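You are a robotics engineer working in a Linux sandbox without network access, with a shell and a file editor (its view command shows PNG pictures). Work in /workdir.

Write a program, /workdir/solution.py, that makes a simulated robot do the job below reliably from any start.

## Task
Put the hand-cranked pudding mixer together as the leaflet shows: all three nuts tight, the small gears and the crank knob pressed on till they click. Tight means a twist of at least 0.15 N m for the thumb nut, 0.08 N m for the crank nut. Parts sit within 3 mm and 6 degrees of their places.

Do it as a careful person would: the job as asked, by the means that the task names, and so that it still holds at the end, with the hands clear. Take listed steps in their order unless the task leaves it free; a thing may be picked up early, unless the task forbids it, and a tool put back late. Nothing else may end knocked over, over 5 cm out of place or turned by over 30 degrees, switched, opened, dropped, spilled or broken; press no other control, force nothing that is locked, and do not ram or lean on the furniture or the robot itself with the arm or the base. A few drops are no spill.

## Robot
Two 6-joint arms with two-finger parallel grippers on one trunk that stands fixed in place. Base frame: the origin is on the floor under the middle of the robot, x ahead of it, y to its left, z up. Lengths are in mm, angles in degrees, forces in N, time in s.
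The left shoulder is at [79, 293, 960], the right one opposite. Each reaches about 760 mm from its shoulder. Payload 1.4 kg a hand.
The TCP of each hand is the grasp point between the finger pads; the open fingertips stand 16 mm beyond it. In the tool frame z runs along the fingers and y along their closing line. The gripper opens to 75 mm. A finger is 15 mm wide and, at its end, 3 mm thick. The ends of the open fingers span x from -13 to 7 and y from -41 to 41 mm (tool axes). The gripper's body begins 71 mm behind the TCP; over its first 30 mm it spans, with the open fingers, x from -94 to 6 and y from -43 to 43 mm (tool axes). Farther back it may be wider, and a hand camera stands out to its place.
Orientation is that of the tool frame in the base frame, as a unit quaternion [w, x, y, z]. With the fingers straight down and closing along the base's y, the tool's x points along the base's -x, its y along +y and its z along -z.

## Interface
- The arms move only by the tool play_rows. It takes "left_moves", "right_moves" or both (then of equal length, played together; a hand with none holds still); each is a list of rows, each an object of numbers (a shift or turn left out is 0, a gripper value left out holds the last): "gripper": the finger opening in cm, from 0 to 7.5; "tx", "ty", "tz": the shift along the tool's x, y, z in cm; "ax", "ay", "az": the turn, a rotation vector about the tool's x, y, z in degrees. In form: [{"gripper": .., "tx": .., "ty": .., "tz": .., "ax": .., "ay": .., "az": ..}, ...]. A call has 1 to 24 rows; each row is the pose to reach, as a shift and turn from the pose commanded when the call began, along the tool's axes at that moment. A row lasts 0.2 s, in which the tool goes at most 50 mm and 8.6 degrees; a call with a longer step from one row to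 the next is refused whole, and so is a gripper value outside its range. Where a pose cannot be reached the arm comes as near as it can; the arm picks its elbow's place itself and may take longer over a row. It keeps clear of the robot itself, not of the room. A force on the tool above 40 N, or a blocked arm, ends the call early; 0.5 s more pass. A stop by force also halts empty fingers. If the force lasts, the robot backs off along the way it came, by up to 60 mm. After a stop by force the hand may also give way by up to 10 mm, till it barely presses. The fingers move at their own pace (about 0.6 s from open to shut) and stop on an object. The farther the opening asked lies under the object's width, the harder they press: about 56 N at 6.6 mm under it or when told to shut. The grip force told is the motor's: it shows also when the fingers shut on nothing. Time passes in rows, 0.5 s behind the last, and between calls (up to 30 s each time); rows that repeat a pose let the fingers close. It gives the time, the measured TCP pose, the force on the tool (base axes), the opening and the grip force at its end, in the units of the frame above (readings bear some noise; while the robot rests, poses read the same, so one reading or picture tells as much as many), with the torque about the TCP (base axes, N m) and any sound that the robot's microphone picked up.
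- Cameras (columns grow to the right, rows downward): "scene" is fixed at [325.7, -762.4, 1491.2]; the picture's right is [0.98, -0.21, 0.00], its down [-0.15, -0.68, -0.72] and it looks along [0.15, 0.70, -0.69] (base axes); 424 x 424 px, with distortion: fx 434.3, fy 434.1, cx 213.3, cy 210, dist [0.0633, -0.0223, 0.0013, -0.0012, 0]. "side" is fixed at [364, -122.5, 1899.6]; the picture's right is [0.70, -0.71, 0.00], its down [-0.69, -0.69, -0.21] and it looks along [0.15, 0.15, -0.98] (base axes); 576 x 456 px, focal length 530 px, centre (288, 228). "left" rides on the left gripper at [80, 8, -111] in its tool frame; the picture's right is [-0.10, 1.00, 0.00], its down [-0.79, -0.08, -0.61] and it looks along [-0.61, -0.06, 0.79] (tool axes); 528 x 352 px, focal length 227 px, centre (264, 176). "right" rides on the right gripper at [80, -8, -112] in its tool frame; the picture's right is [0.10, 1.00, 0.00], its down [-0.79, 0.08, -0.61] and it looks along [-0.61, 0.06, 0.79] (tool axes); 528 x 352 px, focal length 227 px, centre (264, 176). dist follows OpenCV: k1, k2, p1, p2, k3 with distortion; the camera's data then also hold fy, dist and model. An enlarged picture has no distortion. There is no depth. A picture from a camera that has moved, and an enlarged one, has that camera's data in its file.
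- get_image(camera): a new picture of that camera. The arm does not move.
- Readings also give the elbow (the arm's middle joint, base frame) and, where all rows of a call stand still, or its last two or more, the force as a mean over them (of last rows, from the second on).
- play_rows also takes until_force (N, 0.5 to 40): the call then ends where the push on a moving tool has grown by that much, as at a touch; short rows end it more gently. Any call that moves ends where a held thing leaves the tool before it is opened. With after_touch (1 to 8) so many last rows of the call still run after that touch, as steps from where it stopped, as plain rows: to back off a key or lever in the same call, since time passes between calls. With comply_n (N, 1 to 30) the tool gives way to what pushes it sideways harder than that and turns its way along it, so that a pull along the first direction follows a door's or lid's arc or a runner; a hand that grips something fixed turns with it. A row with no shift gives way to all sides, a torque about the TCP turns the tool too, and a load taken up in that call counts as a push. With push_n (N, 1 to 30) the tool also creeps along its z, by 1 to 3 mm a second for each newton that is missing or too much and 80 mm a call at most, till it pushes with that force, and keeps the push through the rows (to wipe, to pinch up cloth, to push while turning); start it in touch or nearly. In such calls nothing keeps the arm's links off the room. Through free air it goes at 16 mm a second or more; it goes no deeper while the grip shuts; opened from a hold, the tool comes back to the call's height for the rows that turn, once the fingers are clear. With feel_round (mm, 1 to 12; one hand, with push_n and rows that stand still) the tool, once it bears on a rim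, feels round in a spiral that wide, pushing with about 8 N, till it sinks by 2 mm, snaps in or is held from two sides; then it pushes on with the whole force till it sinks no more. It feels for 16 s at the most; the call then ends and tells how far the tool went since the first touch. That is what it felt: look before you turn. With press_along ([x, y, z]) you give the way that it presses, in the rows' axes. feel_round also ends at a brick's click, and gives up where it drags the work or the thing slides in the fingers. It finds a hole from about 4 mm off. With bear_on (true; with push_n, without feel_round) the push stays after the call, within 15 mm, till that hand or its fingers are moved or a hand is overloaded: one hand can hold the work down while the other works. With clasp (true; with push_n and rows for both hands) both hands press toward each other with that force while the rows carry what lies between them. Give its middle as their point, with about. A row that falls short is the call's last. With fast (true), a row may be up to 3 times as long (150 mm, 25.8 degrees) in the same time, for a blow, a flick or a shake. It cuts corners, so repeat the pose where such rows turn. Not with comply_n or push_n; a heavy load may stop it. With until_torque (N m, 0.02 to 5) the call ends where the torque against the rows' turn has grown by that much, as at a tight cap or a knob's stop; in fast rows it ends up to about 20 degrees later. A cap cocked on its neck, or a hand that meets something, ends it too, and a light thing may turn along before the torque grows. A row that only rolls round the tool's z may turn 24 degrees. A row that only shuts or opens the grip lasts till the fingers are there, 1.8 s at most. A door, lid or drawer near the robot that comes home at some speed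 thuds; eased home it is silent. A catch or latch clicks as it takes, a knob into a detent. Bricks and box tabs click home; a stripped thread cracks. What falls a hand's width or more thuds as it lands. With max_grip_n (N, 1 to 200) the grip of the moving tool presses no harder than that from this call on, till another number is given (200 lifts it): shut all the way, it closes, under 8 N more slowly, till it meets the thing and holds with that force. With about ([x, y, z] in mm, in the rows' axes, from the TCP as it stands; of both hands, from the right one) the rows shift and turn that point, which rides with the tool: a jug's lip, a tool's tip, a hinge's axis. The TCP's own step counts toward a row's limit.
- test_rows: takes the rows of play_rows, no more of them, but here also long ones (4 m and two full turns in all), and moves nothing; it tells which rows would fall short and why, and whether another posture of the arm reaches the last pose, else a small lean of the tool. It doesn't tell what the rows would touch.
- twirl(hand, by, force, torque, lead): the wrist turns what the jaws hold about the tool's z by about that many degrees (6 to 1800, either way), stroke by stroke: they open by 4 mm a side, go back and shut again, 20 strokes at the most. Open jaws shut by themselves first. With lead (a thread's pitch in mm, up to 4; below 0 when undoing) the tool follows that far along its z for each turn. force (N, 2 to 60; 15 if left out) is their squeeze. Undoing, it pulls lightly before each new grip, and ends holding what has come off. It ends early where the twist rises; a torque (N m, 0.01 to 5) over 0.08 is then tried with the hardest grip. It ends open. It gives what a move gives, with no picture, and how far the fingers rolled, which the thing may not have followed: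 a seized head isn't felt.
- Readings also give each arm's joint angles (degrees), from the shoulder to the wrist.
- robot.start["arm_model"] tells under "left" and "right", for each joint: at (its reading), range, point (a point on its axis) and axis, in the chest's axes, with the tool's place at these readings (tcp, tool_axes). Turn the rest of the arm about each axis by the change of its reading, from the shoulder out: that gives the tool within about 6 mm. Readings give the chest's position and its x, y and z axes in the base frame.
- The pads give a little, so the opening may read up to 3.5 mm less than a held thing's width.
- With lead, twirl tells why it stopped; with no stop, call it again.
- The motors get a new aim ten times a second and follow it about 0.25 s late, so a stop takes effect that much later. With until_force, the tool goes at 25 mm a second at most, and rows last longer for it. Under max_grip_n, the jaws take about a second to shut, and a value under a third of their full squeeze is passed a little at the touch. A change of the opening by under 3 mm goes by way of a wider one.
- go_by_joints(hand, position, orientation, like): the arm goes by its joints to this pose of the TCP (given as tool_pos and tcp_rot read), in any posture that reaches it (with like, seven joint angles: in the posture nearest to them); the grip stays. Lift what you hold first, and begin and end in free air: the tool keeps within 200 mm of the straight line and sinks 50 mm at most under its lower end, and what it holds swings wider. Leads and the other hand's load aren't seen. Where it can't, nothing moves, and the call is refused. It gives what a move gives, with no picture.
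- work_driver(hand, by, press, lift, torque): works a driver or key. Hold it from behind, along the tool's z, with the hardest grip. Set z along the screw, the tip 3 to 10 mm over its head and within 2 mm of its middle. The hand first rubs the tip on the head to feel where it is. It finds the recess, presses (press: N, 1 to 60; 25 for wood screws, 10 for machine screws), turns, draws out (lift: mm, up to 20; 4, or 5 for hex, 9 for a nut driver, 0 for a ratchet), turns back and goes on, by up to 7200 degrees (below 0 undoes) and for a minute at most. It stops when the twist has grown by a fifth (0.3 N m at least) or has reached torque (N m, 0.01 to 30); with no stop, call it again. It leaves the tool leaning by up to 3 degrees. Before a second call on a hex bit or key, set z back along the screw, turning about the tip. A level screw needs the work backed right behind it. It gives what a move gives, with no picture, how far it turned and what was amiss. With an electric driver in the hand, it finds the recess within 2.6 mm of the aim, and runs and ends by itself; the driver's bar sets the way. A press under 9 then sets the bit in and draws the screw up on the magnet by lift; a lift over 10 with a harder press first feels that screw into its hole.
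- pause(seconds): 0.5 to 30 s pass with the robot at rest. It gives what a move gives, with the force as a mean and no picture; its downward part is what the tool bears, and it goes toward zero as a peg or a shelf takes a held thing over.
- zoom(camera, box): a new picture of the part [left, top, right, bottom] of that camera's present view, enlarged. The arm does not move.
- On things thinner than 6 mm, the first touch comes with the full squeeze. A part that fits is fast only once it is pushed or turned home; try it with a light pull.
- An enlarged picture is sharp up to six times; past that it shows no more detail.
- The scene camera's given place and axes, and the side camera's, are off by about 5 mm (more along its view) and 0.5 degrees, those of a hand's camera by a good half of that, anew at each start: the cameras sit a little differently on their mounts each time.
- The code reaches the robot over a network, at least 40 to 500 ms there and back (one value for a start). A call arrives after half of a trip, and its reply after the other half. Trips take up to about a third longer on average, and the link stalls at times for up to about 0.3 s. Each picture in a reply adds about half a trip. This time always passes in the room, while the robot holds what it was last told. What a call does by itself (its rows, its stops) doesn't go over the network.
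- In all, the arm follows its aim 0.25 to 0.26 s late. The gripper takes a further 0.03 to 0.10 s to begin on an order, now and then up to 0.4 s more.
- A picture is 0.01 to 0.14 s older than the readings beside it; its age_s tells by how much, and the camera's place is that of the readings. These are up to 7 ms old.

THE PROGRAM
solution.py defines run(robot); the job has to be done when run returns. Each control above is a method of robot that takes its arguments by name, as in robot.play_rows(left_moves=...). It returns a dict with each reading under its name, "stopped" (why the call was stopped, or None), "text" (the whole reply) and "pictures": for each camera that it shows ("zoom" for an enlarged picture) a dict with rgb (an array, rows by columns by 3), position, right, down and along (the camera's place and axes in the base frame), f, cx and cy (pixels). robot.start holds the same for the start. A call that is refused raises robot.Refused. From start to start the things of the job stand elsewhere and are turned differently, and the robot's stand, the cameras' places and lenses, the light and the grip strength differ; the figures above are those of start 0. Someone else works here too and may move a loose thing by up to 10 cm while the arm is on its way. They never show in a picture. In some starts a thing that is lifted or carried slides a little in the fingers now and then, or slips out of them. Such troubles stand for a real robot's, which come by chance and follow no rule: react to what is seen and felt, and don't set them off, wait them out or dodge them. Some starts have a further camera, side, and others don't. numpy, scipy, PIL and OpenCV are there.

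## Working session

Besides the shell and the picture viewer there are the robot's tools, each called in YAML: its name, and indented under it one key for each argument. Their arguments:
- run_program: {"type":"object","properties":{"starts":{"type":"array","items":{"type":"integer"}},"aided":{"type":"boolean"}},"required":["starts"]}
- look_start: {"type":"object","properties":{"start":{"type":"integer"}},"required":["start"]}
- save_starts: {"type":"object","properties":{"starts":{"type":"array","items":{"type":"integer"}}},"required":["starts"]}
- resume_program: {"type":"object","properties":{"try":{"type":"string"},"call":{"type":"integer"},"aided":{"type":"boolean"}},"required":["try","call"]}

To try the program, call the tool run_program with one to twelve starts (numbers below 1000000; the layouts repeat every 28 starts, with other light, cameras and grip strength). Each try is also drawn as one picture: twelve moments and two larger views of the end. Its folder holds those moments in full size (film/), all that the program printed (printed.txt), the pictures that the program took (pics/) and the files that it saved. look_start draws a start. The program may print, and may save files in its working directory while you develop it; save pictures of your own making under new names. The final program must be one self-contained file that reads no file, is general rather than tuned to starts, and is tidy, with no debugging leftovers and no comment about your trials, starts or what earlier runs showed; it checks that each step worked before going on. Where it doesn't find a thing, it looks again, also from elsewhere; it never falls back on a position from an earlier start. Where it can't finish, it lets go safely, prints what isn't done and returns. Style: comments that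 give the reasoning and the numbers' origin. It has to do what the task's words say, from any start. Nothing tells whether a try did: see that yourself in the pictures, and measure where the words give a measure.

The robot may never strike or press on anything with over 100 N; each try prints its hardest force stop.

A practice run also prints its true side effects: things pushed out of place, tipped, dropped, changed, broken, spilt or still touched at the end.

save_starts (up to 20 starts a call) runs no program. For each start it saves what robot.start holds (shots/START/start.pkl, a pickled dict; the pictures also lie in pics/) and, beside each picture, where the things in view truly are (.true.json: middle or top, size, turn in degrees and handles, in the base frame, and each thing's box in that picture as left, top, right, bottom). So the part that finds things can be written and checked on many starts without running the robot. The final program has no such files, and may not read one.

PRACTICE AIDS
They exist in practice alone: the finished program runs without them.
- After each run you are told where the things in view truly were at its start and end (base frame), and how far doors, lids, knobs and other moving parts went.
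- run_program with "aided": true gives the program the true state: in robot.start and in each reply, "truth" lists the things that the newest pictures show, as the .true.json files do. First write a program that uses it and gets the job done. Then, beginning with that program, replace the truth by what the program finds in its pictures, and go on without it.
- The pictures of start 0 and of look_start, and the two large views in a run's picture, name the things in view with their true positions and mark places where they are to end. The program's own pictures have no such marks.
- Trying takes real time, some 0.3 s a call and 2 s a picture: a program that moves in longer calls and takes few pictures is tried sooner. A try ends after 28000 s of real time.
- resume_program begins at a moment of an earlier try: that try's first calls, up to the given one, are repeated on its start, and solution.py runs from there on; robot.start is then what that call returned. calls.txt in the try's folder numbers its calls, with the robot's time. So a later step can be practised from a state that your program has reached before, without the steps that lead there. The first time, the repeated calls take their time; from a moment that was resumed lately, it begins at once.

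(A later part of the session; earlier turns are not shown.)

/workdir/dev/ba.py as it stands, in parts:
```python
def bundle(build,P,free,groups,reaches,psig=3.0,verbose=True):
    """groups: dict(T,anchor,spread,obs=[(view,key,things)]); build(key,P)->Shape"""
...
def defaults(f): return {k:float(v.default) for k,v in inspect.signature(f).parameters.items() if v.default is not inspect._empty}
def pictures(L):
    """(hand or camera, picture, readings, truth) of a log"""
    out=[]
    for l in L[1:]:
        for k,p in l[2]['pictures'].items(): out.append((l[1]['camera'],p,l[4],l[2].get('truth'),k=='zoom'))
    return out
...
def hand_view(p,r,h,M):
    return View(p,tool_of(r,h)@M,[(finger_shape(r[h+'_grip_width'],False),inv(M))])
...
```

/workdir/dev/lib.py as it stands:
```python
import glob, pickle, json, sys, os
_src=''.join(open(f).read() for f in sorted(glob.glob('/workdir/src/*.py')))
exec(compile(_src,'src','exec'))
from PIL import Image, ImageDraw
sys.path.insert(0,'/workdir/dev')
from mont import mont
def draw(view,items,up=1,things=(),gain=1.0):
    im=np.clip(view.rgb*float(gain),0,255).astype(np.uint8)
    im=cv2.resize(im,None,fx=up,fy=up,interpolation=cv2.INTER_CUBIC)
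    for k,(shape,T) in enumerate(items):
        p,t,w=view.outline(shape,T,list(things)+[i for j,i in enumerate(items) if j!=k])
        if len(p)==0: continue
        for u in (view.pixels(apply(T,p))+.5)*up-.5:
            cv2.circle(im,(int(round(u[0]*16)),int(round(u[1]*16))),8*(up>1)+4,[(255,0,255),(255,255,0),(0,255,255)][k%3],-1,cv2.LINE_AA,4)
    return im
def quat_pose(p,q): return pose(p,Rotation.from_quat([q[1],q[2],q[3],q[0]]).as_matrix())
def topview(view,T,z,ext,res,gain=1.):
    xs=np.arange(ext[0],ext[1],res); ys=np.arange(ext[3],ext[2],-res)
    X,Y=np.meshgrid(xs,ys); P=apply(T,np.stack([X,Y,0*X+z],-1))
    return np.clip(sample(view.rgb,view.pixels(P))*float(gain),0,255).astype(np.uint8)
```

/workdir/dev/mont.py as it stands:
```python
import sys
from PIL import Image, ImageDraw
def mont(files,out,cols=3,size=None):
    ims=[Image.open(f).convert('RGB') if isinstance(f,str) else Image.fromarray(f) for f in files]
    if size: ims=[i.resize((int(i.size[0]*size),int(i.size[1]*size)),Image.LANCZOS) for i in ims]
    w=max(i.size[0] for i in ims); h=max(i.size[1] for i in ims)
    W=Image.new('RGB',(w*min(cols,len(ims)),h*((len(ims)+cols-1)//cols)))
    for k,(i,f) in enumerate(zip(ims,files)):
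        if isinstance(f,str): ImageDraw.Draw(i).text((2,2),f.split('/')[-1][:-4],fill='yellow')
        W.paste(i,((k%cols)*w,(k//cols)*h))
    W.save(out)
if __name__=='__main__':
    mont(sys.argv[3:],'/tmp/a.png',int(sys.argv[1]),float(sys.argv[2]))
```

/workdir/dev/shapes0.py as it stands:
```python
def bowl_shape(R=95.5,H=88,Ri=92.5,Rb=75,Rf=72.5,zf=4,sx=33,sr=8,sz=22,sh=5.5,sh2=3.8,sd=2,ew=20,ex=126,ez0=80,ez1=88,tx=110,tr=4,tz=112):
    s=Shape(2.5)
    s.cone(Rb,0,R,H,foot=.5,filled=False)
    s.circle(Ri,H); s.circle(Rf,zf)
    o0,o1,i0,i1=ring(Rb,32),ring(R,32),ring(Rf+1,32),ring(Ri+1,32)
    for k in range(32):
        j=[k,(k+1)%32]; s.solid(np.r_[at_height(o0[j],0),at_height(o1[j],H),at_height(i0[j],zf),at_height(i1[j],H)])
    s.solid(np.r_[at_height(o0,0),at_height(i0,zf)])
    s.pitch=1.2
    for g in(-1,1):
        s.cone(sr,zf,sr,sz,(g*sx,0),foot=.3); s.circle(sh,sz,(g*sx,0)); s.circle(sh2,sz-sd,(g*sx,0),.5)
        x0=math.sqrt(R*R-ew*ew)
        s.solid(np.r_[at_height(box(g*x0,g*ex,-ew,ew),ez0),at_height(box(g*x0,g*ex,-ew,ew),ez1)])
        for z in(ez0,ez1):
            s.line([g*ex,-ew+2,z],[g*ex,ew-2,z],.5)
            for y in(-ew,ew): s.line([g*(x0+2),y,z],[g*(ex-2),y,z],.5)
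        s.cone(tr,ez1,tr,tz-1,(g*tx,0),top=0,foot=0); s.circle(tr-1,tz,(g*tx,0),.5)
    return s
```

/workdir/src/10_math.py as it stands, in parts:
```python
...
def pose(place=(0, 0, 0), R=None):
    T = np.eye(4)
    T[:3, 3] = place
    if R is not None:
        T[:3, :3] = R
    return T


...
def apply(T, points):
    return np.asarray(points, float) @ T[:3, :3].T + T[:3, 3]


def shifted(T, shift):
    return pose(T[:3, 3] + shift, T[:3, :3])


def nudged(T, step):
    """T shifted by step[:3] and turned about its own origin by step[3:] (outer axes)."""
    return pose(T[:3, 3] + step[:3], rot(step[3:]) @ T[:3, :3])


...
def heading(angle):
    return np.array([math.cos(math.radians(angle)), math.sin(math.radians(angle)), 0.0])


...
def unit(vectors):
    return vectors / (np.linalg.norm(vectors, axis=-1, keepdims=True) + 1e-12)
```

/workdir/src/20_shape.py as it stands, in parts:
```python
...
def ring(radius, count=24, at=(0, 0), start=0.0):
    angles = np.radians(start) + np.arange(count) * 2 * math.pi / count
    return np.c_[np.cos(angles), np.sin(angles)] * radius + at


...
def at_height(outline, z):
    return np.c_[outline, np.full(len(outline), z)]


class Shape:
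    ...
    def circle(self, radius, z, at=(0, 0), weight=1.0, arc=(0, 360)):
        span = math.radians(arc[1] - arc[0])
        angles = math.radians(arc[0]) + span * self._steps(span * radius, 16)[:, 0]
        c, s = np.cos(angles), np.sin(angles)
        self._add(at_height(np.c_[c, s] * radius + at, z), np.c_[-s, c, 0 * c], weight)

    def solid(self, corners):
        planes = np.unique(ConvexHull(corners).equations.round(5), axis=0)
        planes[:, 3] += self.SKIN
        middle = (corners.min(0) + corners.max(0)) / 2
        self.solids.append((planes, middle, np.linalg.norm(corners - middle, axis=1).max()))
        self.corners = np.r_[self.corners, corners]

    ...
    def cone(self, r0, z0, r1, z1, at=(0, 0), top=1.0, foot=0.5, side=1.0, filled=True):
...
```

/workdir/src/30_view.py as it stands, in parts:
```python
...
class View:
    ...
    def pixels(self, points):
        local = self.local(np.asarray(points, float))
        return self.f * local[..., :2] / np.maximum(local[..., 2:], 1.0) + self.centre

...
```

View /tmp/a.png

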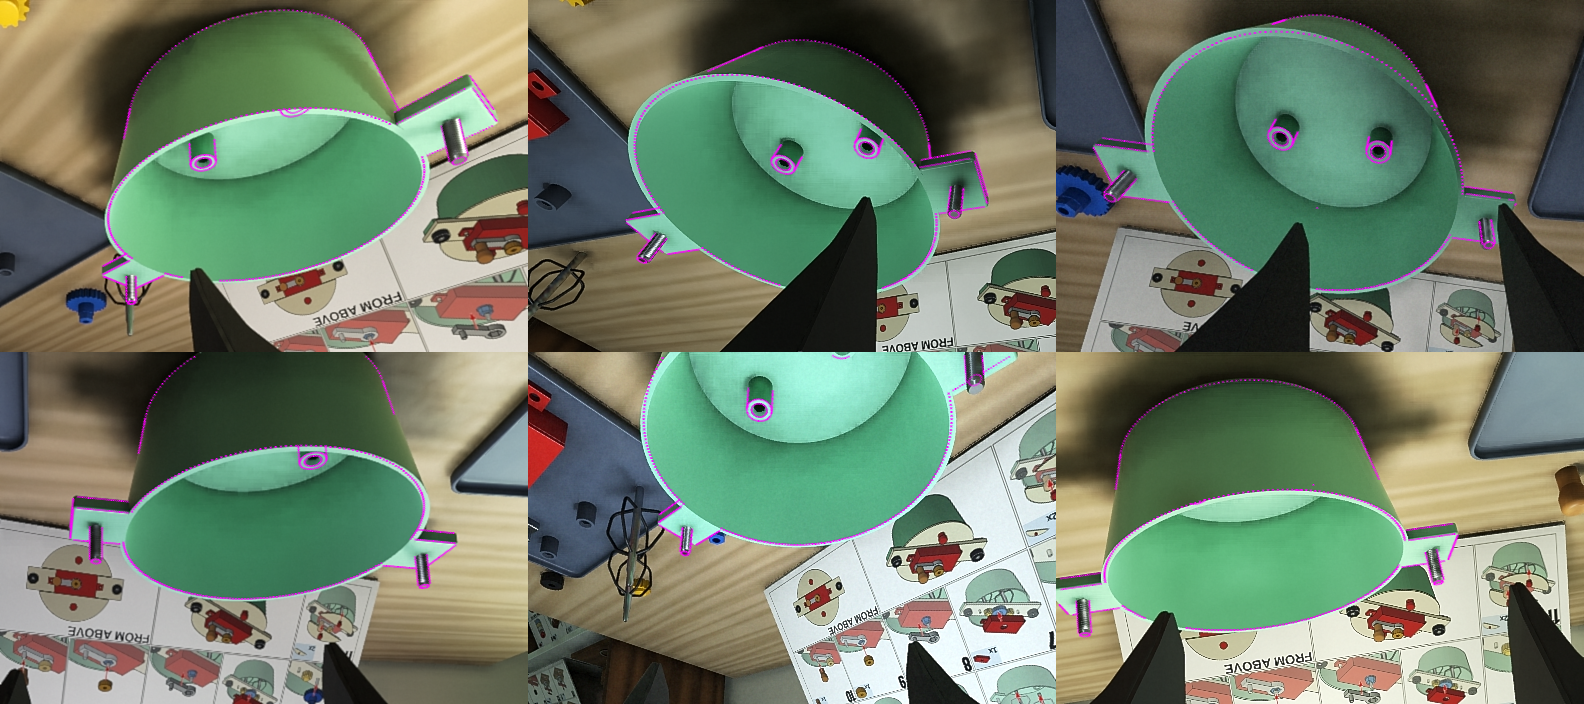

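```bash
cd /workdir; python3 - <<'EOF'
s=open('dev/shapes0.py').read()
s=s.replace("R=95.5,H=88,Ri=92.5,Rb=75,Rf=72.5,zf=4,sx=33,sr=8,sz=22,sh=5.5,sh2=3.8,sd=2,ew=20,ex=126,ez0=80,ez1=88,tx=110,tr=4,tz=112","R=95.5,H=87,Ri=92.6,Rb=78.2,zb=6,Rf=73.7,zf=5,sx=35.8,sr=8.9,sz=25,sh=5.5,sh2=3.8,sd=2,ew=18.6,ex=125,ez0=81,ez1=88,tx=110,tr=3.75,tz=111")
s=s.replace("s.cone(Rb,0,R,H","s.cone(Rb,zb,R,H").replace("at_height(o0[j],0)","at_height(o0[j],zb)").replace("ring(Rf+1,32)","ring(Rf+1.5,32)").replace("    s.solid(np.r_[at_height(o0,0),at_height(i0,zf)])\n","    s.solid(np.r_[at_height(i0,zf-3),at_height(i0,zf)])\n")
open('dev/shapes0.py','w').write(s)
EOF
cat >> dev/ba.py <<'EOF'
def load_cal(step=1):
    G=pickle.load(open('/tmp/cal.pkl','rb')); out=[]; k=0
    for s in (2,5,8,9,10,15):
        L=pickle.load(open(f'/workdir/runs/006_start{s}/log.pkl','rb'))
        for h in('left','right'):
            PP=[x for x in pictures(L) if x[0]==h]
            for a,b in zip(PP[::2],PP[1::2]):
                g=G[k]; k+=1
                if k%step==0:
                    g['obs']=[(hand_view(x[1],x[2],h,g['M']),0,()) for x in(a,b)]; g['truth']=L[0][2]['truth']; out.append(g)
    return out
EOF
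cat > /tmp/m.py <<'EOF'
exec(open('/workdir/dev/lib.py').read()); exec(open('/workdir/dev/ba.py').read()); exec(open('/workdir/dev/shapes0.py').read())
np.set_printoptions(precision=2,suppress=True,linewidth=200)
G=load_cal(4)
for g in G:
    eye=g['obs'][0][0].eye; g['obs']=g['obs'][1:]
    T=g['T'].copy(); T[:3,3]=eye+(T[:3,3]-eye)*.989; g['T']=T@pose([0,0,-6.9])
P=defaults(bowl_shape); bd=lambda k,P:bowl_shape(**P)
P=bundle(bd,P,[k for k in P if k not in('R','H')],G,[1.5,1,1,1,.7,.7,.5,.5,.5])
B=bowl_shape(**P)
import pprint
ims=[]
for g in G[3::11]:
    v=g['obs'][0][0]; im=draw(v,[(B,g['T'])],3); c=v.pixels(apply(g['T'],[[90,0,85],[-90,0,85]])); c=c[np.argmin(np.abs(c-[264,150]).sum(1))]*3
    x=int(np.clip(c[0]-264,0,1584-528)); y=int(np.clip(c[1]-176,0,1056-352)); ims.append(im[y:y+352,x:x+528])
mont(ims,'/tmp/a.png',3)
EOF
time python3 /tmp/m.py
```

```text
1.5 0.62; 1 0.706; 1 0.739; 1 0.746; 0.7 0.716; 0.7 0.746; 0.5 0.716; 0.5 0.746; 0.5 0.716; 
Ri=95.50, Rb=78.03, zb=6.00(±3.0), Rf=74.24, zf=6.58, sx=35.97, sr=8.89, sz=25.85, sh=5.73, sh2=3.80(±3.0), sd=2.00(±3.0), ew=18.95, ex=126.00, ez0=80.10, ez1=87.25, tx=111.30, tr=3.77, tz=109.82
real	0m10.511s
user	0m10.420s
sys	0m0.224s
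```

View /tmp/a.png

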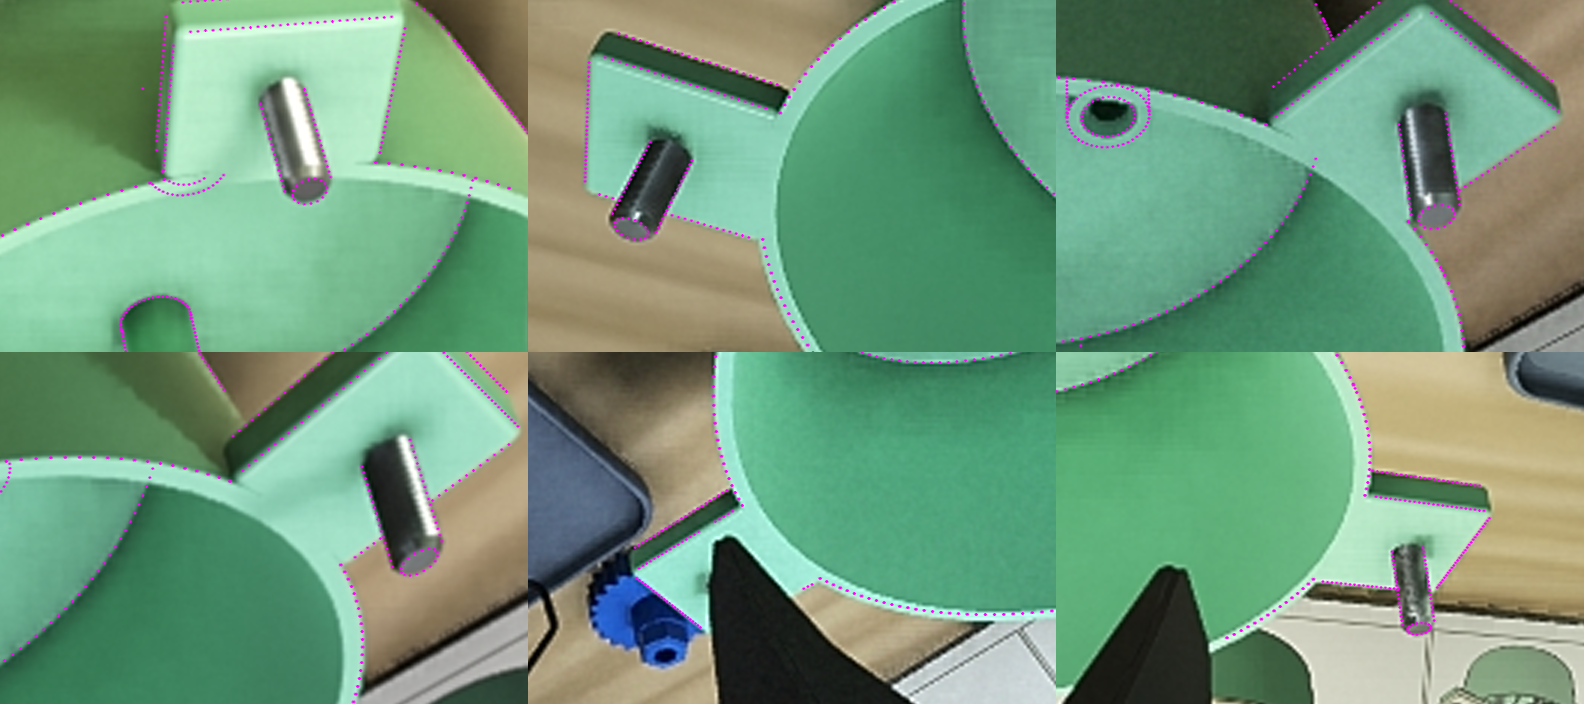

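```bash
cd /workdir; cat dev/shapes0.py | head -8; cat > /tmp/m.py <<'EOF'
exec(open('/workdir/dev/lib.py').read()); exec(open('/workdir/dev/ba.py').read()); exec(open('/workdir/dev/shapes0.py').read())
np.set_printoptions(precision=2,suppress=True,linewidth=200)
G=load_cal(4)
P=defaults(bowl_shape); P.update(Ri=92.3,Rf=74.2,zf=6.5,sx=36,sz=25.8,sh=5.7,ew=19,ex=126,ez0=80,ez1=87,tx=111.3,tz=110,zb=3,Rb=77.4)
B=bowl_shape(**P)
for g in G:
    eye=g['obs'][0][0].eye; g['obs']=g['obs'][1:]; best=None
    for k in (.99,1.,1.01,1.02):
        T=g['T'].copy(); T[:3,3]=eye+(T[:3,3]-eye)*k; f=fit([g['obs'][0][0]],B,T@pose([0,0,-6]),[10,10,10,3,3,3],reach=2.5)
        if best is None or f.score>best.score: best=f
    g['T']=best.T; g['score']=best.score
print(np.sort([g['score'] for g in G]))
bd=lambda k,P:bowl_shape(**P)
P=bundle(bd,P,[k for k in P if k not in('R','H','sh2','sd')],G,[1,1,.7,.7,.5,.5,.5])
B=bowl_shape(**P)
mont([draw(g['obs'][0][0],[(B,g['T'])],2) for g in G[3::33]],'/tmp/a.png',2,.75)
EOF
time python3 /tmp/m.py
```

```text
def bowl_shape(R=95.5,H=87,Ri=92.6,Rb=78.2,zb=6,Rf=73.7,zf=5,sx=35.8,sr=8.9,sz=25,sh=5.5,sh2=3.8,sd=2,ew=18.6,ex=125,ez0=81,ez1=88,tx=110,tr=3.75,tz=111):
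    s=Shape(2.5)
    s.cone(Rb,zb,R,H,foot=.5,filled=False)
    s.circle(Ri,H); s.circle(Rf,zf)
    o0,o1,i0,i1=ring(Rb,32),ring(R,32),ring(Rf+1.5,32),ring(Ri+1,32)
    for k in range(32):
        j=[k,(k+1)%32]; s.solid(np.r_[at_height(o0[j],zb),at_height(o1[j],H),at_height(i0[j],zf),at_height(i1[j],H)])
    s.solid(np.r_[at_height(i0,zf-3),at_height(i0,zf)])
[0.6  0.6  0.6  0.62 0.63 0.63 0.64 0.64 0.64 0.64 0.64 0.64 0.64 0.64 0.64 0.64 0.65 0.65 0.65 0.65 0.65 0.66 0.66 0.66 0.66 0.66 0.66 0.66 0.66 0.66 0.66 0.66 0.67 0.67 0.67 0.67 0.67 0.68 0.68
 0.68 0.68 0.68 0.68 0.68 0.68 0.69 0.69 0.69 0.69 0.69 0.69 0.69 0.69 0.69 0.69 0.7  0.7  0.7  0.71 0.71 0.72 0.72 0.73 0.74 0.74 0.75]
1 0.768; 1 0.779; 0.7 0.779; 0.7 0.779; 0.5 0.779; 0.5 0.779; 0.5 0.779; 
Ri=91.75, Rb=77.93, zb=3.46, Rf=74.38, zf=4.02, sx=35.98, sr=8.87, sz=24.07, sh=5.72, ew=18.81, ex=125.69, ez0=79.08, ez1=86.22, tx=110.98, tr=3.78, tz=109.03
real	0m15.285s
user	0m15.263s
sys	0m0.172s
```

View /tmp/a.png

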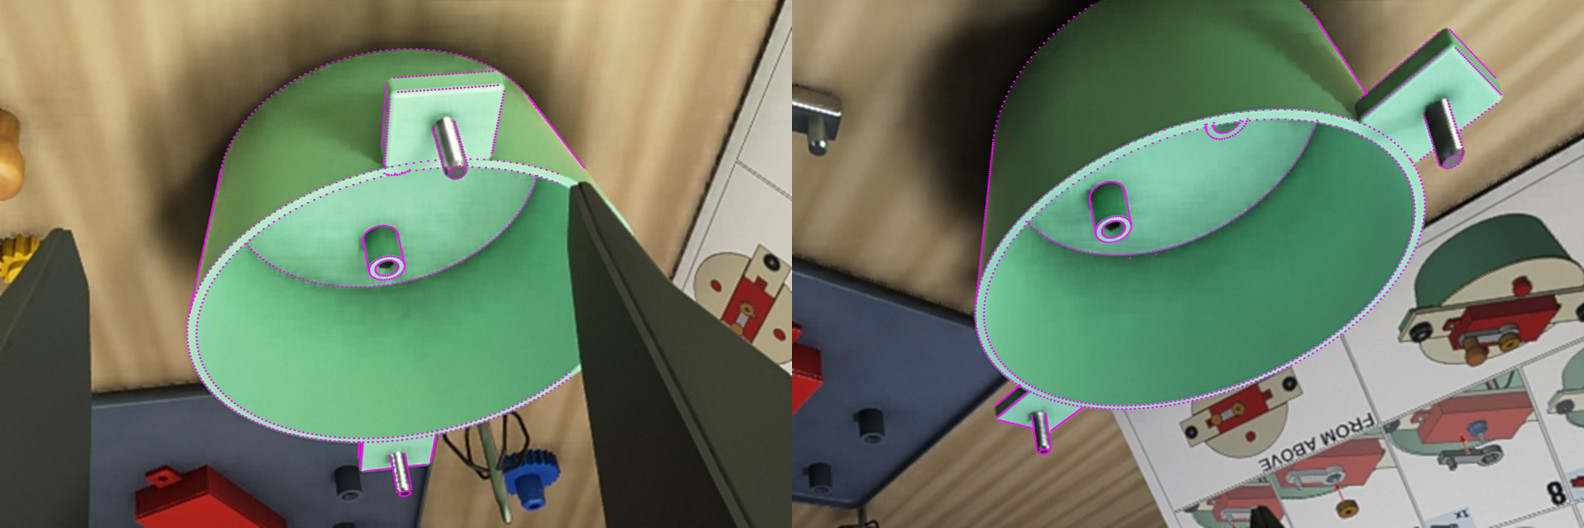

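```bash
cd /workdir; python3 - <<'EOF'
s=open('dev/shapes0.py').read()
s=s.replace("R=95.5,H=87,Ri=92.6,Rb=78.2,zb=6,Rf=73.7,zf=5,sx=35.8,sr=8.9,sz=25,sh=5.5,sh2=3.8,sd=2,ew=18.6,ex=125,ez0=81,ez1=88,tx=110,tr=3.75,tz=111","R=95.5,H=90,Hi=90,Ri=91.75,Rb=77.9,zb=6.4,Rf=74.4,zf=7,sx=36,sr=8.9,sz=27,sh=5.7,sh2=3.8,sd=2,ew=18.8,ex=125.7,ez0=82,ez1=89.2,tx=111,tr=3.8,tt=2.8,tz=112")
s=s.replace("s.circle(Ri,H)","s.circle(Ri,Hi)").replace("s.circle(tr-1,tz","s.circle(tt,tz")
open('dev/shapes0.py','w').write(s)
EOF
cat > /tmp/m.py <<'EOF'
exec(open('/workdir/dev/lib.py').read()); exec(open('/workdir/dev/ba.py').read()); exec(open('/workdir/dev/shapes0.py').read())
np.set_printoptions(precision=2,suppress=True,linewidth=200)
G=load_cal(1)
P=defaults(bowl_shape); B=bowl_shape(**P)
for g in G:
    eye=g['obs'][0][0].eye; best=None
    for k in (.99,1.005,1.02):
        T=g['T'].copy(); T[:3,3]=eye+(T[:3,3]-eye)*k; f=fit([g['obs'][1][0]],B,T@pose([0,0,-8.5]),[10,10,10,3,3,3],reach=2.5)
        if best is None or f.score>best.score: best=f
    f=fit([o[0] for o in g['obs']],B,best.T,[10,10,10,3,3,3],reach=1.5)
    g['T']=f.T; g['score']=f.score; g['info']=f.info
    for o in g['obs']: o[0]._blurred={}
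print(np.sort([g['score'] for g in G])[::8])
pickle.dump([{k:v for k,v in g.items() if k!='obs'} for g in G],open('/tmp/cal.pkl','wb'))
bd=lambda k,P:bowl_shape(**P)
P=bundle(bd,P,[k for k in P if k not in('sx','tz','sh2','sd')],[g for g in G if g['score']>.7][::3],[1,.7,.5,.5,.5])
for g in G[:22:2]: print(g['score'],gap(g['T'],g['anchor']),g['r'][g['h']+'_joint angles'])
EOF
time python3 /tmp/m.py
```

```text
[0.63 0.67 0.67 0.69 0.69 0.7  0.7  0.71 0.71 0.71 0.72 0.72 0.72 0.73 0.73 0.73 0.73 0.74 0.74 0.75 0.75 0.75 0.75 0.75 0.76 0.76 0.76 0.77 0.77 0.78 0.78 0.79 0.79]
1 0.746; 0.7 0.746; 0.5 0.746; 0.5 0.746; 0.5 0.746; 
R=95.52, H=89.97, Hi=89.98, Ri=91.77, Rb=77.88, zb=6.41, Rf=74.31, zf=7.22, sr=8.90, sz=27.11, sh=5.56, ew=18.81, ex=125.69, ez0=82.11, ez1=89.27, tx=111.03, tr=3.79, tt=2.88
0.7156596655505979 [-2.3  -9.79  3.19 -2.    0.57  0.2 ] [17.3, -10.2, 0.0, 120.7, 40.2, 68.8, -21.8]
0.7916342308263055 [ 3.61 -4.31  7.05 -1.6  -0.22  0.76] [-3.5, 57.7, 0.0, 32.2, 77.4, 67.3, -57.5]
0.7430243984134791 [ 3.34 -4.32  3.82 -1.74 -0.36  1.04] [15.0, 24.5, 0.0, 93.5, 56.3, 84.7, 84.1]
0.7268339685392027 [ 0.38 -7.61  3.32 -2.11  0.16  0.57] [16.5, 26.8, 0.0, 81.3, 47.8, 80.3, -12.2]
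0.7329530260619751 [ -3.36 -10.27  -3.67  -2.35   0.32   0.41] [42.3, 36.3, 0.0, 73.3, 45.5, 108.0, 34.5]
0.7027403133036931 [ -5.63 -10.54  -2.28  -2.14   0.99   0.33] [44.0, -13.9, 0.0, 119.6, 41.2, 93.1, 2.0]
0.7064051945067904 [ 2.58 -6.8   1.98 -1.7  -0.47  1.04] [20.0, 42.9, 0.0, 53.8, 75.1, 92.8, 88.9]
0.7133751666238382 [-0.83 -7.09 -0.74 -2.14  0.01  1.08] [38.7, 27.1, 0.0, 75.7, 70.2, 106.7, 91.6]
0.7196364824045097 [-2.51 -7.94  0.35 -2.    0.5   0.84] [25.1, 24.4, 0.0, 77.1, 61.6, 79.0, -26.2]
0.7426109224111808 [ 2.12 -7.99  2.49 -2.04 -0.35  0.35] [31.0, 14.1, 0.0, 106.9, 43.0, 123.4, 64.0]
0.7212611944123003 [-0.48 -5.92 -1.82 -1.91 -0.32  0.8 ] [36.9, 49.9, 0.0, 53.5, 76.3, 121.0, 82.4]
real	0m46.321s
user	0m47.428s
sys	0m0.492s
```

```bash
cd /workdir; cat > dev/armfit.py <<'EOF'
class Kin:
    def __init__(s,m,chest=np.array([0,0,960.])):
        k=[0,1,3,4,5,6]
        s.at=np.array(m['at'])[k]; s.pt=np.array(m['point'])[k]+chest; s.ax=unit(np.array(m['axis'])[k])
        s.T=pose(np.array(m['tcp'])+chest,Rotation.from_matrix(np.array(m['tool_axes']).T).as_matrix())
    def fk(s,q):
        T=np.eye(4); P=[];A=[]
        for i in range(6):
            P.append(apply(T,s.pt[i])); A.append(T[:3,:3]@s.ax[i])
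            M=rot(s.ax[i]*(q[i]-s.at[i])); T=T@pose(s.pt[i]-M@s.pt[i],M)
        return T@s.T,np.array(P),np.array(A)
def torques(T,P,A):
    ms=[(1,1.4,(P[1]+P[2])/2),(2,1.0,(P[2]+P[3])/2),(3,.45,P[4]),(4,.4,P[5]),(5,.7,apply(T,[-44,0,-95]))]
    return np.array([sum(np.cross(c-P[j],[0,0,-9.81*m])@A[j] for k,m,c in ms if k>=j)/1000 for j in range(6)])
EOF
cat > /tmp/m.py <<'EOF'
exec(open('/workdir/dev/lib.py').read()); exec(open('/workdir/dev/armfit.py').read())
np.set_printoptions(precision=2,suppress=True,linewidth=200)
G=pickle.load(open('/tmp/cal.pkl','rb'))
for g in G[::22]:
    d=pickle.load(open(f"shots/{g['s']}/start.pkl",'rb')); K=Kin(d['arm_model'][g['h']]); prev=K.at
    for x in G:
        if (x['s'],x['h'])==(g['s'],g['h']):
            q=np.array(x['r'][x['h']+'_joint angles'])[[0,1,3,4,5,6]]; T,P,A=K.fk(q); x['q']=q; x['dir']=np.sign(q-prev); prev=q
            Tr=quat_pose(x['r'][x['h']+'_tool_pos'],x['r'][x['h']+'_tcp_rot']); x['fkerr']=gap(Tr,T)
            x['Tr']=Tr; x['true']=x['anchor']@inv(x['T'])@Tr; x['e']=gap(x['true'],Tr)
            x['J']=np.c_[np.radians(np.cross(A,T[:3,3]-P)),A].T; x['tau']=torques(T,P,A)
print('fk vs read',np.std([x['fkerr'] for x in G],0))
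for g in G[::22]:
    X=[x for x in G if (x['s'],x['h'])==(g['s'],g['h'])]
    E=np.array([x['e'] for x in X]); print(g['s'],g['h'],'mean',E.mean(0),'sd',E.std(0))
    dq=np.array([np.linalg.solve(x['J'],x['e']) for x in X]); print('    dq',dq.mean(0),dq.std(0))
W=np.array([1,1,1,5,5,5.])
def run(feats,label):
    res=[];co=[]
    for g in G[::22]:
        X=[x for x in G if (x['s'],x['h'])==(g['s'],g['h'])]
        rows=[]
        for x in X:
            c=x['anchor'][:3,3]; bowl=np.c_[np.eye(6)[:,:3],np.r_[np.radians(np.cross(UP,x['Tr'][:3,3]-c)),UP]]
            rows.append(np.c_[bowl,feats(x)])
        A=np.concatenate([r*W[:,None] for r in rows]); b=np.concatenate([x['e']*W for x in X])
        pr=np.r_[[1/.4,1/.4,10,1/.3],np.full(A.shape[1]-4,.2)]*.5
        s=np.linalg.lstsq(np.r_[A,np.diag(pr)],np.r_[b,0*pr],rcond=None)[0]
        res+= [x['e']-r@s for x,r in zip(X,rows)]; co.append(s)
    print(label,np.std(res,0)); return np.array(co)
c=run(lambda x:x['J'],'offsets')
c=run(lambda x:np.c_[x['J'],(x['J']*x['tau'])[:,1:5]],'off+tau'); print(c[:,4:])
c=run(lambda x:np.c_[x['J'],(x['J']*x['tau'])[:,1:5],x['J']*x['dir']],'off+tau+dir'); print(c[:,14:])
c=run(lambda x:np.c_[x['J'],(x['J']*x['tau'])[:,1:5],x['J']*np.sign(x['tau'])*(np.abs(x['tau'])>.01)],'off+tau+signtau'); print(c[:,10:])
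c=run(lambda x:np.c_[x['J'],(x['J']*x['tau'])[:,1:5],x['J']*(x['q']-[0,30,70,50,90,0])/50],'off+tau+gain')
pickle.dump(G,open('/tmp/cal2.pkl','wb'))
print(np.array([x['tau'] for x in G[:8]]))
EOF
time python3 /tmp/m.py
```

```text
fk vs read [0.23 0.25 0.27 0.06 0.05 0.06]
2 left mean [-0.03  1.14 -1.05  1.93 -0.05 -0.6 ] sd [0.85 1.09 0.99 0.25 0.41 0.32]
    dq [ 0.64  0.57 -0.74  0.85  1.72 -0.59] [0.23 0.43 0.8  0.66 0.31 0.19]
2 right mean [ 0.95 -6.93 -5.43 -0.55  2.76  0.9 ] sd [1.19 1.75 2.09 0.66 0.22 0.41]
    dq [-1.58  1.56 -1.71  2.66 -2.42 -1.65] [0.21 0.55 1.2  0.81 0.31 0.23]
5 left mean [ 0.25  1.3  -0.64  0.69  0.35 -3.43] sd [2.21 1.31 0.84 0.95 1.01 0.23]
    dq [-0.09  0.48 -0.62  0.69 -0.56 -3.77] [0.15 0.18 0.39 0.23 0.16 0.18]
5 right mean [-1.9  -1.13 -4.42 -1.26  0.2  -1.6 ] sd [0.83 0.86 1.16 0.24 0.36 0.12]
    dq [ 0.51  0.54 -0.18  0.71  1.64  1.62] [0.18 0.49 0.56 0.49 0.2  0.33]
8 left mean [-2.74  1.8  -0.85 -0.43  1.03  2.87] sd [1.42 1.31 0.71 0.71 0.74 0.3 ]
    dq [-0.21 -0.22  0.34  0.47  0.26  2.96] [0.18 0.2  0.37 0.27 0.19 0.16]
8 right mean [-2.4   3.51  1.52 -0.09 -1.51  1.82] sd [1.64 1.84 1.94 0.47 0.67 0.22]
    dq [ 0.85 -1.34  1.96 -1.87  0.48 -1.34] [0.31 0.7  1.32 0.86 0.28 0.38]
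9 left mean [ 0.03  0.04  0.23  2.41 -0.49 -0.24] sd [0.61 1.13 1.49 0.12 0.52 0.49]
    dq [ 1.06  0.33 -0.72  0.65  2.66  0.14] [0.13 0.52 0.88 0.58 0.24 0.16]
9 right mean [ 3.83 -5.45 -5.04 -4.24 -0.64  2.2 ] sd [1.19 1.52 1.29 0.71 0.46 0.46]
    dq [ 0.18  2.54 -3.63  3.22  2.03 -3.56] [0.18 0.97 2.19 1.24 0.17 0.27]
10 left mean [-3.22 -2.33  4.34 -2.07 -2.9   1.27] sd [2.22 3.95 3.06 0.91 0.64 0.33]
    dq [-0.16 -4.    5.2  -4.58 -1.03  1.59] [0.73 1.26 2.97 1.95 0.28 0.71]
10 right mean [  1.99 -12.02  -8.64  -2.34   3.66   0.78] sd [1.42 1.79 2.49 0.59 0.3  0.21]
    dq [-1.75  2.85 -3.6   4.82 -1.85 -2.01] [0.25 0.81 1.79 1.04 0.28 0.28]
15 left mean [ 0.53  9.02 -7.09  1.91  3.66  5.01] sd [5.14 3.69 3.36 1.12 2.26 0.42]
    dq [-0.76  3.08 -3.33  4.33  2.04  4.18] [0.65 0.85 2.05 1.7  0.27 0.84]
15 right mean [-3.52  5.55  4.37  2.57 -2.17 -1.5 ] sd [1.67 2.14 2.33 0.61 0.38 0.34]
    dq [ 0.66 -3.6   5.15 -4.52 -0.15  2.46] [0.44 1.   2.56 1.67 0.27 0.44]
offsets [0.85 0.91 1.11 0.17 0.13 0.16]
off+tau [0.78 0.94 0.88 0.16 0.13 0.16]
[[ 0.36 -0.28 -0.22  0.51  1.46 -1.35  0.02  0.08  0.08  0.23]
 [-1.27  0.71 -1.52  2.02 -2.09 -0.92  0.01  0.15  0.28  0.4 ]
 [-0.05  0.07 -0.95  0.49 -0.52 -3.59  0.01  0.14  0.19  0.16]
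 [ 0.09  0.38  1.21  0.19  1.1   0.58 -0.   -0.18  0.4   0.38]
 [-0.07 -0.31 -0.35  0.31  0.36  3.37  0.03  0.09  0.24  0.41]
 [ 0.52 -1.09  0.34 -1.64  0.18 -2.28  0.07  0.02  0.23  0.46]
 [ 0.91 -0.3  -0.78  0.28  2.49 -0.43  0.03  0.12  0.27  0.27]
 [ 0.19  1.11  0.51  1.57  2.01 -3.56 -0.03 -0.2   0.43 -0.06]
 [-0.07 -2.25  3.3  -3.84 -1.08  1.44  0.1  -0.35  0.53  0.87]
 [-1.25  1.79 -1.99  3.72 -1.25 -0.73 -0.04  0.13  0.33  0.62]
 [-0.47  1.17 -3.12  4.    2.3   5.   -0.04  0.48 -0.2  -0.57]
 [ 0.39 -2.52  3.54 -3.67 -0.38  1.69  0.12 -0.35  0.63  0.58]]
off+tau+dir [0.77 0.85 0.84 0.15 0.14 0.16]
[[-0.03 -0.02  0.05  0.05  0.01 -0.02]
 [-0.02 -0.03 -0.03 -0.06 -0.08 -0.  ]
 [-0.05 -0.02 -0.01 -0.02 -0.05 -0.06]
 [ 0.01  0.02  0.09 -0.02 -0.11  0.01]
 [-0.04 -0.07 -0.06 -0.03 -0.05 -0.06]
 [ 0.03 -0.03 -0.02  0.01 -0.02 -0.  ]
 [-0.01 -0.03 -0.   -0.05  0.01 -0.03]
 [-0.07  0.07  0.1  -0.01 -0.04 -0.04]
 [ 0.   -0.11 -0.07 -0.03 -0.07 -0.04]
 [-0.08 -0.02  0.04  0.   -0.07 -0.06]
 [-0.15  0.07  0.14  0.09 -0.04 -0.12]
 [-0.03 -0.08 -0.04 -0.02 -0.03  0.  ]]
off+tau+signtau [0.76 0.94 0.88 0.16 0.13 0.15]
[[ 0.02  0.08  0.09 -0.01  0.   -0.14 -0.1   0.25  0.05  0.  ]
 [ 0.01  0.15  0.29 -0.3   0.    0.36 -0.77  1.01  0.16  0.  ]
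 [ 0.01  0.15  0.15  0.23 -0.    0.04 -0.5   0.18 -0.02  0.  ]
 [-0.   -0.2   0.42 -0.06  0.    0.19  0.66  0.09  0.1   0.  ]
 [ 0.03  0.09  0.24  0.19 -0.   -0.16 -0.17  0.16  0.05  0.  ]
 [ 0.07  0.02  0.23  0.21 -0.   -0.55  0.17 -0.82  0.05  0.  ]
 [ 0.03  0.12  0.27  0.19  0.   -0.15 -0.39  0.14  0.02  0.  ]
 [-0.03 -0.2   0.42 -1.13  0.    0.55  0.25  0.78  0.21  0.  ]
 [ 0.1  -0.35  0.54  0.67  0.   -1.12  1.66 -1.92  0.05  0.  ]
 [-0.04  0.13  0.32  0.74 -0.    0.9  -1.01  1.86 -0.03  0.  ]
 [-0.04  0.48 -0.2  -0.69 -0.    0.59 -1.56  2.    0.03  0.  ]
 [ 0.12 -0.35  0.63  0.39 -0.   -1.26  1.78 -1.84  0.04  0.  ]]
off+tau+gain [0.69 0.77 0.9  0.16 0.15 0.17]
[[ 0.    4.54  6.03  0.99  0.2   0.  ]
 [ 0.    3.18  5.94  0.88 -0.15  0.  ]
 [ 0.   12.58  5.47  0.54  0.24  0.  ]
 [ 0.    3.17  6.    1.03  0.13  0.  ]
 [ 0.    8.75  5.26  0.35  0.06  0.  ]
 [ 0.    8.33  6.13  1.11  0.16  0.  ]
 [ 0.    9.73  5.93  0.87  0.1   0.  ]
 [ 0.    4.1   5.95  0.94 -0.1   0.  ]]
real	0m0.622s
user	0m0.728s
sys	0m0.043s
```

```bash
cd /workdir; cat > src/40_kin.py <<'EOF'
# ======================================================================================
# The arm's geometry
# ======================================================================================

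DOWN = np.diag([-1.0, 1.0, -1.0])


def facing(yaw, tilt=0.0):
    """Tool axes: fingers down, camera behind them as seen along `yaw`, tipped forward by `tilt`."""
    return rot([0, 0, yaw]) @ rot([0, -tilt, 0]) @ DOWN


class Linkage:
    """Kinematics of one arm. Joints: base yaw, three pitches, wrist yaw and roll, with the
    signs of the right arm; the lengths are those of robot.start["arm_model"]."""

    UPPER, FORE, BEND = 264.0, math.hypot(245, 60), math.degrees(math.atan2(60, 245))
    HUB, WRIST, HAND, ASIDE = 20.0, 74.0, 166.3, 44.0
    LOW, HIGH = np.array([-148, -88, 2, -88, 2, -118.0]), np.array([148, 118, 175, 88, 178, 118.0])

    def __init__(self, base):
        self.base = np.array(base, float)

    def chain(self, q):
        """The tool's pose, and a point on each joint's axis with that axis."""
        out, side = heading(q[0]), heading(q[0] + 90)

        def pitched(angle):
            return math.sin(math.radians(angle)) * out + math.cos(math.radians(angle)) * UP

        shoulder = self.base + self.HUB * out
        elbow = shoulder + self.UPPER * pitched(q[1])
        wrist = elbow + self.FORE * pitched(q[1] + q[2] - self.BEND)
        neck, across = pitched(q[1:4].sum()), pitched(q[1:4].sum() + 90)
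        z = math.sin(math.radians(q[4])) * neck - math.cos(math.radians(q[4])) * side
        x = math.cos(math.radians(q[5])) * across + math.sin(math.radians(q[5])) * np.cross(z, across)
        knuckle = wrist + self.WRIST * neck
        T = pose(knuckle + self.HAND * z + self.ASIDE * x, np.c_[x, np.cross(z, x), z])
        return T, np.array([self.base, shoulder, elbow, wrist, knuckle, knuckle]), \
            np.array([UP, side, side, side, across, z])

    def joints(self, T):
        """Joint angles for a tool pose; None beyond the stretched arm."""
        x, z = T[:3, 0], T[:3, 2]
        knuckle = T[:3, 3] - self.HAND * z - self.ASIDE * x - self.base
        yaw = math.degrees(math.atan2(knuckle[1], knuckle[0]))
        out, side = heading(yaw), heading(yaw + 90)
        neck = unit(z - (z @ side) * side)
        pitch = math.degrees(math.atan2(neck @ out, neck[2])) % 360
        across = np.cross(side, neck)
        wrist = knuckle - self.WRIST * neck - self.HUB * out
        cosine = (wrist @ wrist - self.UPPER ** 2 - self.FORE ** 2) / (2 * self.UPPER * self.FORE)
        if abs(cosine) > 1:
            return None
        bend = math.acos(cosine)
        shoulder = math.degrees(math.atan2(wrist @ out, wrist[2])
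                                - math.atan2(self.FORE * math.sin(bend), self.UPPER + self.FORE * cosine))
        elbow = math.degrees(bend) + self.BEND
        return np.array([yaw, shoulder, elbow, pitch - shoulder - elbow,
                         math.degrees(math.acos(np.clip(-z @ side, -1, 1))),
                         math.degrees(math.atan2(x @ np.cross(z, across), x @ across))])

    def weight(self, q):
        """Gravity's torque on each joint in N m, for guessed masses of the links."""
        T, points, axes = self.chain(q)
        masses = ((1.4, points[1:3].mean(0)), (1.0, points[2:4].mean(0)), (0.45, points[4]),
                  (0.4, points[5] + 35 * axes[5]), (0.7, apply(T, [-44, 0, -95])))
        return np.array([sum(-0.00981 * mass * np.cross(place - points[j], UP) @ axes[j]
                             for mass, place in masses[max(j - 1, 0):]) for j in range(6)])


EOF
cat > /tmp/m.py <<'EOF'
exec(open('/workdir/dev/lib.py').read())
np.set_printoptions(precision=2,suppress=True,linewidth=200)
G=pickle.load(open('/tmp/cal2.pkl','rb'))
LK={'left':Linkage([60,300,960]),'right':Linkage([60,-300,960])}
for x in G:
    K=LK[x['h']]; x['qq']=K.joints(x['Tr']); x['tau']=K.weight(x['qq'])
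for x in G[::33]: print(x['h'],x['qq'],x['q'],np.abs(gap(LK[x['h']].chain(x['qq'])[0],x['Tr'])).max())
def run(extra,ne,label,show=False):
    R=[];S=[]
    for g in G[::22]:
        X=[x for x in G if (x['s'],x['h'])==(g['s'],g['h']) and x['score']>.66]; K=LK[g['h']]
        for x in X:
            C=np.linalg.inv(x['info'])*4+np.diag([.15,.15,.15,.04,.04,.04])**2; x['W']=np.linalg.cholesky(np.linalg.inv(C)).T
        def res(p,raw=False):
            B=nudged(g['anchor'],[p[6],p[7],0,0,0,p[8]]); o=[]
            for x in X:
                T=extra(K,x,x['qq']+p[:6],p[12:])
                seen=nudged(T,np.r_[0,0,0,0,0,0])@pose(R=rot(p[9:12]))@inv(x['Tr'])@x['T']
                o.append(gap(seen,B) if raw else x['W']@gap(seen,B))
            return np.array(o) if raw else np.r_[np.ravel(o),p[:6]/3,p[6:9]/.35,p[9:12]/.2,p[12:]/1]
        s=least_squares(res,np.zeros(12+ne)); R+=list(res(s.x,True)); S.append(s.x)
    print(label,np.std(R,0),np.mean(np.array(S)[:,12:],0),np.std(np.array(S)[:,12:],0))
    if show: print(np.array(S))
run(lambda K,x,q,p:K.chain(q)[0],0,'off')
run(lambda K,x,q,p:K.chain(q+x['tau']*np.r_[0,p*.3,0])[0],4,'tau',True)
run(lambda K,x,q,p:K.chain(q+x['tau']*np.r_[0,p[:4]*.3,0]+p[4:]*.1*x['dir']*([-1,1,1,1,-1,-1] if x['h']=='left' else 1))[0],10,'tau+dir')
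run(lambda K,x,q,p:shifted(K.chain(q+x['tau']*np.r_[0,p[:4]*.3,0])[0],p[4:7]*2)@pose(p[7:10]*2),10,'tau+base+tool',True)
EOF
time python3 /tmp/m.py
```

```text
left [-17.26 -10.19 120.64  40.19  68.8   21.8 ] [ 17.3 -10.2 120.7  40.2  68.8 -21.8] 6.94626578479074e-11
right [ 36.62 -12.61 129.05  29.44  81.15  19.32] [ 36.6 -12.6 129.   29.5  98.8  19.3] 6.207301339600235e-11
right [ 48.65   9.12  93.77  49.94 100.55  -9.87] [48.7  9.2 93.7 50.1 79.4 -9.9] 6.718892109347507e-11
left [-39.27  27.89  76.35  50.52  98.73  -9.36] [39.3 28.  76.3 50.6 98.7  9.4] 6.787104211980477e-11
left [-27.82  50.78  36.19  75.26  93.96 -31.73] [27.8 50.8 36.1 75.3 94.  31.7] 7.059952622512355e-11
right [43.9  52.6  28.44 70.96 84.33 20.46] [43.9 52.7 28.1 71.2 95.5 20.4] 6.582467904081568e-11
right [49.08 44.76 46.55 67.11 89.57 -3.56] [49.1 44.8 46.5 67.2 90.4 -3.5] 6.889422365929931e-11
left [-21.19  11.59 102.75  39.35  87.7   14.4 ] [ 21.2  11.6 102.8  39.3  87.7 -14.4] 6.650680006714538e-11
off [0.92 1.09 0.79 0.2  0.13 0.15] [] []
tau [0.66 0.96 0.65 0.19 0.11 0.14] [ 0.12 -0.09  1.15 -2.09] [0.13 0.4  0.54 1.33]
[[ -0.37  -0.91   1.08   0.37   1.32   1.2   -4.35   1.8   -0.15  -0.3   -0.04  -0.13   0.14  -0.22   1.13  -1.83]
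 [ -1.47   0.05  -0.84   2.2    2.18  -0.08  -4.16  -3.32  -0.52  -0.15  -0.11  -1.     0.12   0.47   0.49  -2.75]
 [  0.08  -0.16  -0.21   0.48  -0.61   3.4   -2.01   0.34   0.38  -0.16   0.09   0.03   0.06   0.15   0.52  -0.01]
 [ -0.01   0.65   0.02   0.39  -0.67   1.54   0.02  -0.01   0.15   0.51  -0.04  -0.54  -0.02  -0.15   1.45  -0.75]
 [  0.11  -0.48   0.32   0.33   0.2   -3.97   0.01  -0.05   0.6   -0.21   0.02   0.32   0.12  -0.07   1.39  -1.69]
 [  0.4   -1.53   0.28  -1.58   0.05  -2.22   2.41   1.64   0.39   0.09  -0.22   0.05   0.33   0.28   0.58  -2.99]
 [ -0.9   -0.54   0.4    0.4    2.41   0.34  -2.45   0.82  -0.23  -0.13  -0.2   -0.07   0.13  -0.23   1.54  -2.62]
 [  0.01   0.23   0.96   1.42  -1.75  -2.24  -4.9   -4.44  -0.16   0.22  -0.16  -1.25   0.03  -0.52   1.56  -1.76]
 [  0.1   -1.71   1.82  -3.51  -1.17  -1.36  10.9   -3.45  -0.14  -0.08  -0.16  -0.14   0.29  -0.6    1.46  -4.  ]
 [ -1.32   1.56  -0.58   3.81   1.26   0.06  -4.69  -4.12  -1.01  -0.04  -0.18  -0.71  -0.1   -0.25   1.62  -3.5 ]
 [  0.6    0.03  -0.64   3.9    1.84  -5.57 -12.23   6.16   0.99  -0.42  -0.07   0.2    0.03   0.68   0.13   0.25]
 [  0.26  -1.83   1.96  -3.26   0.55   1.63   6.62   4.6    0.35  -0.01  -0.23   0.12   0.31  -0.6    1.88  -3.49]]
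tau+dir [0.61 0.82 0.6  0.18 0.12 0.14] [ 0.11 -0.07  1.09 -1.55 -0.47 -0.28 -0.06 -0.16  0.58 -0.2 ] [0.13 0.44 0.55 1.53 0.46 0.24 0.31 0.33 0.23 0.44]
tau+base+tool [0.62 0.89 0.63 0.18 0.1  0.14] [ 0.14 -0.1   0.99 -1.81  0.98  0.02 -0.69 -0.08  0.15 -0.44] [0.09 0.36 0.54 1.21 3.76 1.73 1.42 0.25 0.22 0.55]
[[-0.34 -1.27  1.43  0.44  1.32  1.07 -0.16  0.08 -0.12 -0.28 -0.03  0.    0.19 -0.33  1.24 -2.04  2.56 -1.23 -0.57 -0.08  0.09 -0.21]
 [-1.33 -0.75 -0.39  2.3   2.18 -1.03 -0.2  -0.1  -0.43 -0.13 -0.08 -0.01  0.22  0.47  0.44 -3.38  3.24  1.71 -1.26 -0.43  0.43 -0.45]
 [-0.04 -0.28 -0.07  0.38 -0.62  3.4  -0.08 -0.02  0.27 -0.17  0.07  0.02  0.08  0.18  0.52 -0.7   1.24  0.31  0.28 -0.1  -0.    0.09]
 [-0.08  0.85 -0.12  0.16 -0.66  0.99  0.03  0.    0.09  0.52 -0.02 -0.   -0.04  0.01  1.21 -0.8  -0.45 -0.05  0.64 -0.21  0.38 -0.09]
 [ 0.   -0.62  0.36  0.72  0.2  -3.62 -0.03 -0.02  0.48 -0.21  0.01 -0.01  0.14 -0.29  1.46 -1.05  0.5   0.38 -1.5   0.09 -0.17 -0.52]
 [ 0.26 -1.01 -0.41 -1.52  0.1  -2.17  0.11  0.04  0.27  0.12 -0.07 -0.01  0.26  0.49 -0.22 -0.59 -1.74 -0.69 -1.2  -0.36  0.14 -1.59]
 [-0.82 -0.77  0.59  0.44  2.42  0.25 -0.09  0.05 -0.15 -0.12 -0.16  0.    0.16 -0.25  1.15 -1.73  1.55 -0.88 -0.9  -0.03  0.05 -0.79]
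 [-0.   -0.17  1.71  1.31 -1.74 -3.5  -0.2  -0.16 -0.1   0.22 -0.29 -0.03  0.09 -0.67  1.56 -2.71  3.22  2.67  0.94  0.4   0.67  0.25]
 [ 0.17 -0.95  1.33 -3.79 -1.17 -1.48  0.38 -0.1  -0.07 -0.08 -0.2  -0.01  0.19 -0.4   1.24 -3.51 -6.22  1.67  1.6   0.3   0.01  0.38]
 [-1.08  0.55 -0.38  4.39  1.24 -0.67 -0.25 -0.12 -0.76 -0.07 -0.18 -0.01  0.01 -0.27  1.34 -3.61  4.16  2.02 -3.   -0.4   0.18 -0.98]
 [ 0.36 -1.24  0.05  4.7   1.86 -5.3  -0.51  0.18  0.7  -0.38 -0.07 -0.02  0.2   0.29  0.39  0.17  8.29 -2.98 -3.27  0.08 -0.04 -0.98]
 [ 0.17 -0.94  0.97 -3.27  0.56  1.72  0.29  0.16  0.27  0.   -0.09  0.01  0.21 -0.39  1.52 -1.78 -4.66 -2.64 -0.12 -0.22  0.02 -0.4 ]]
real	0m21.272s
user	0m21.377s
sys	0m0.040s
```

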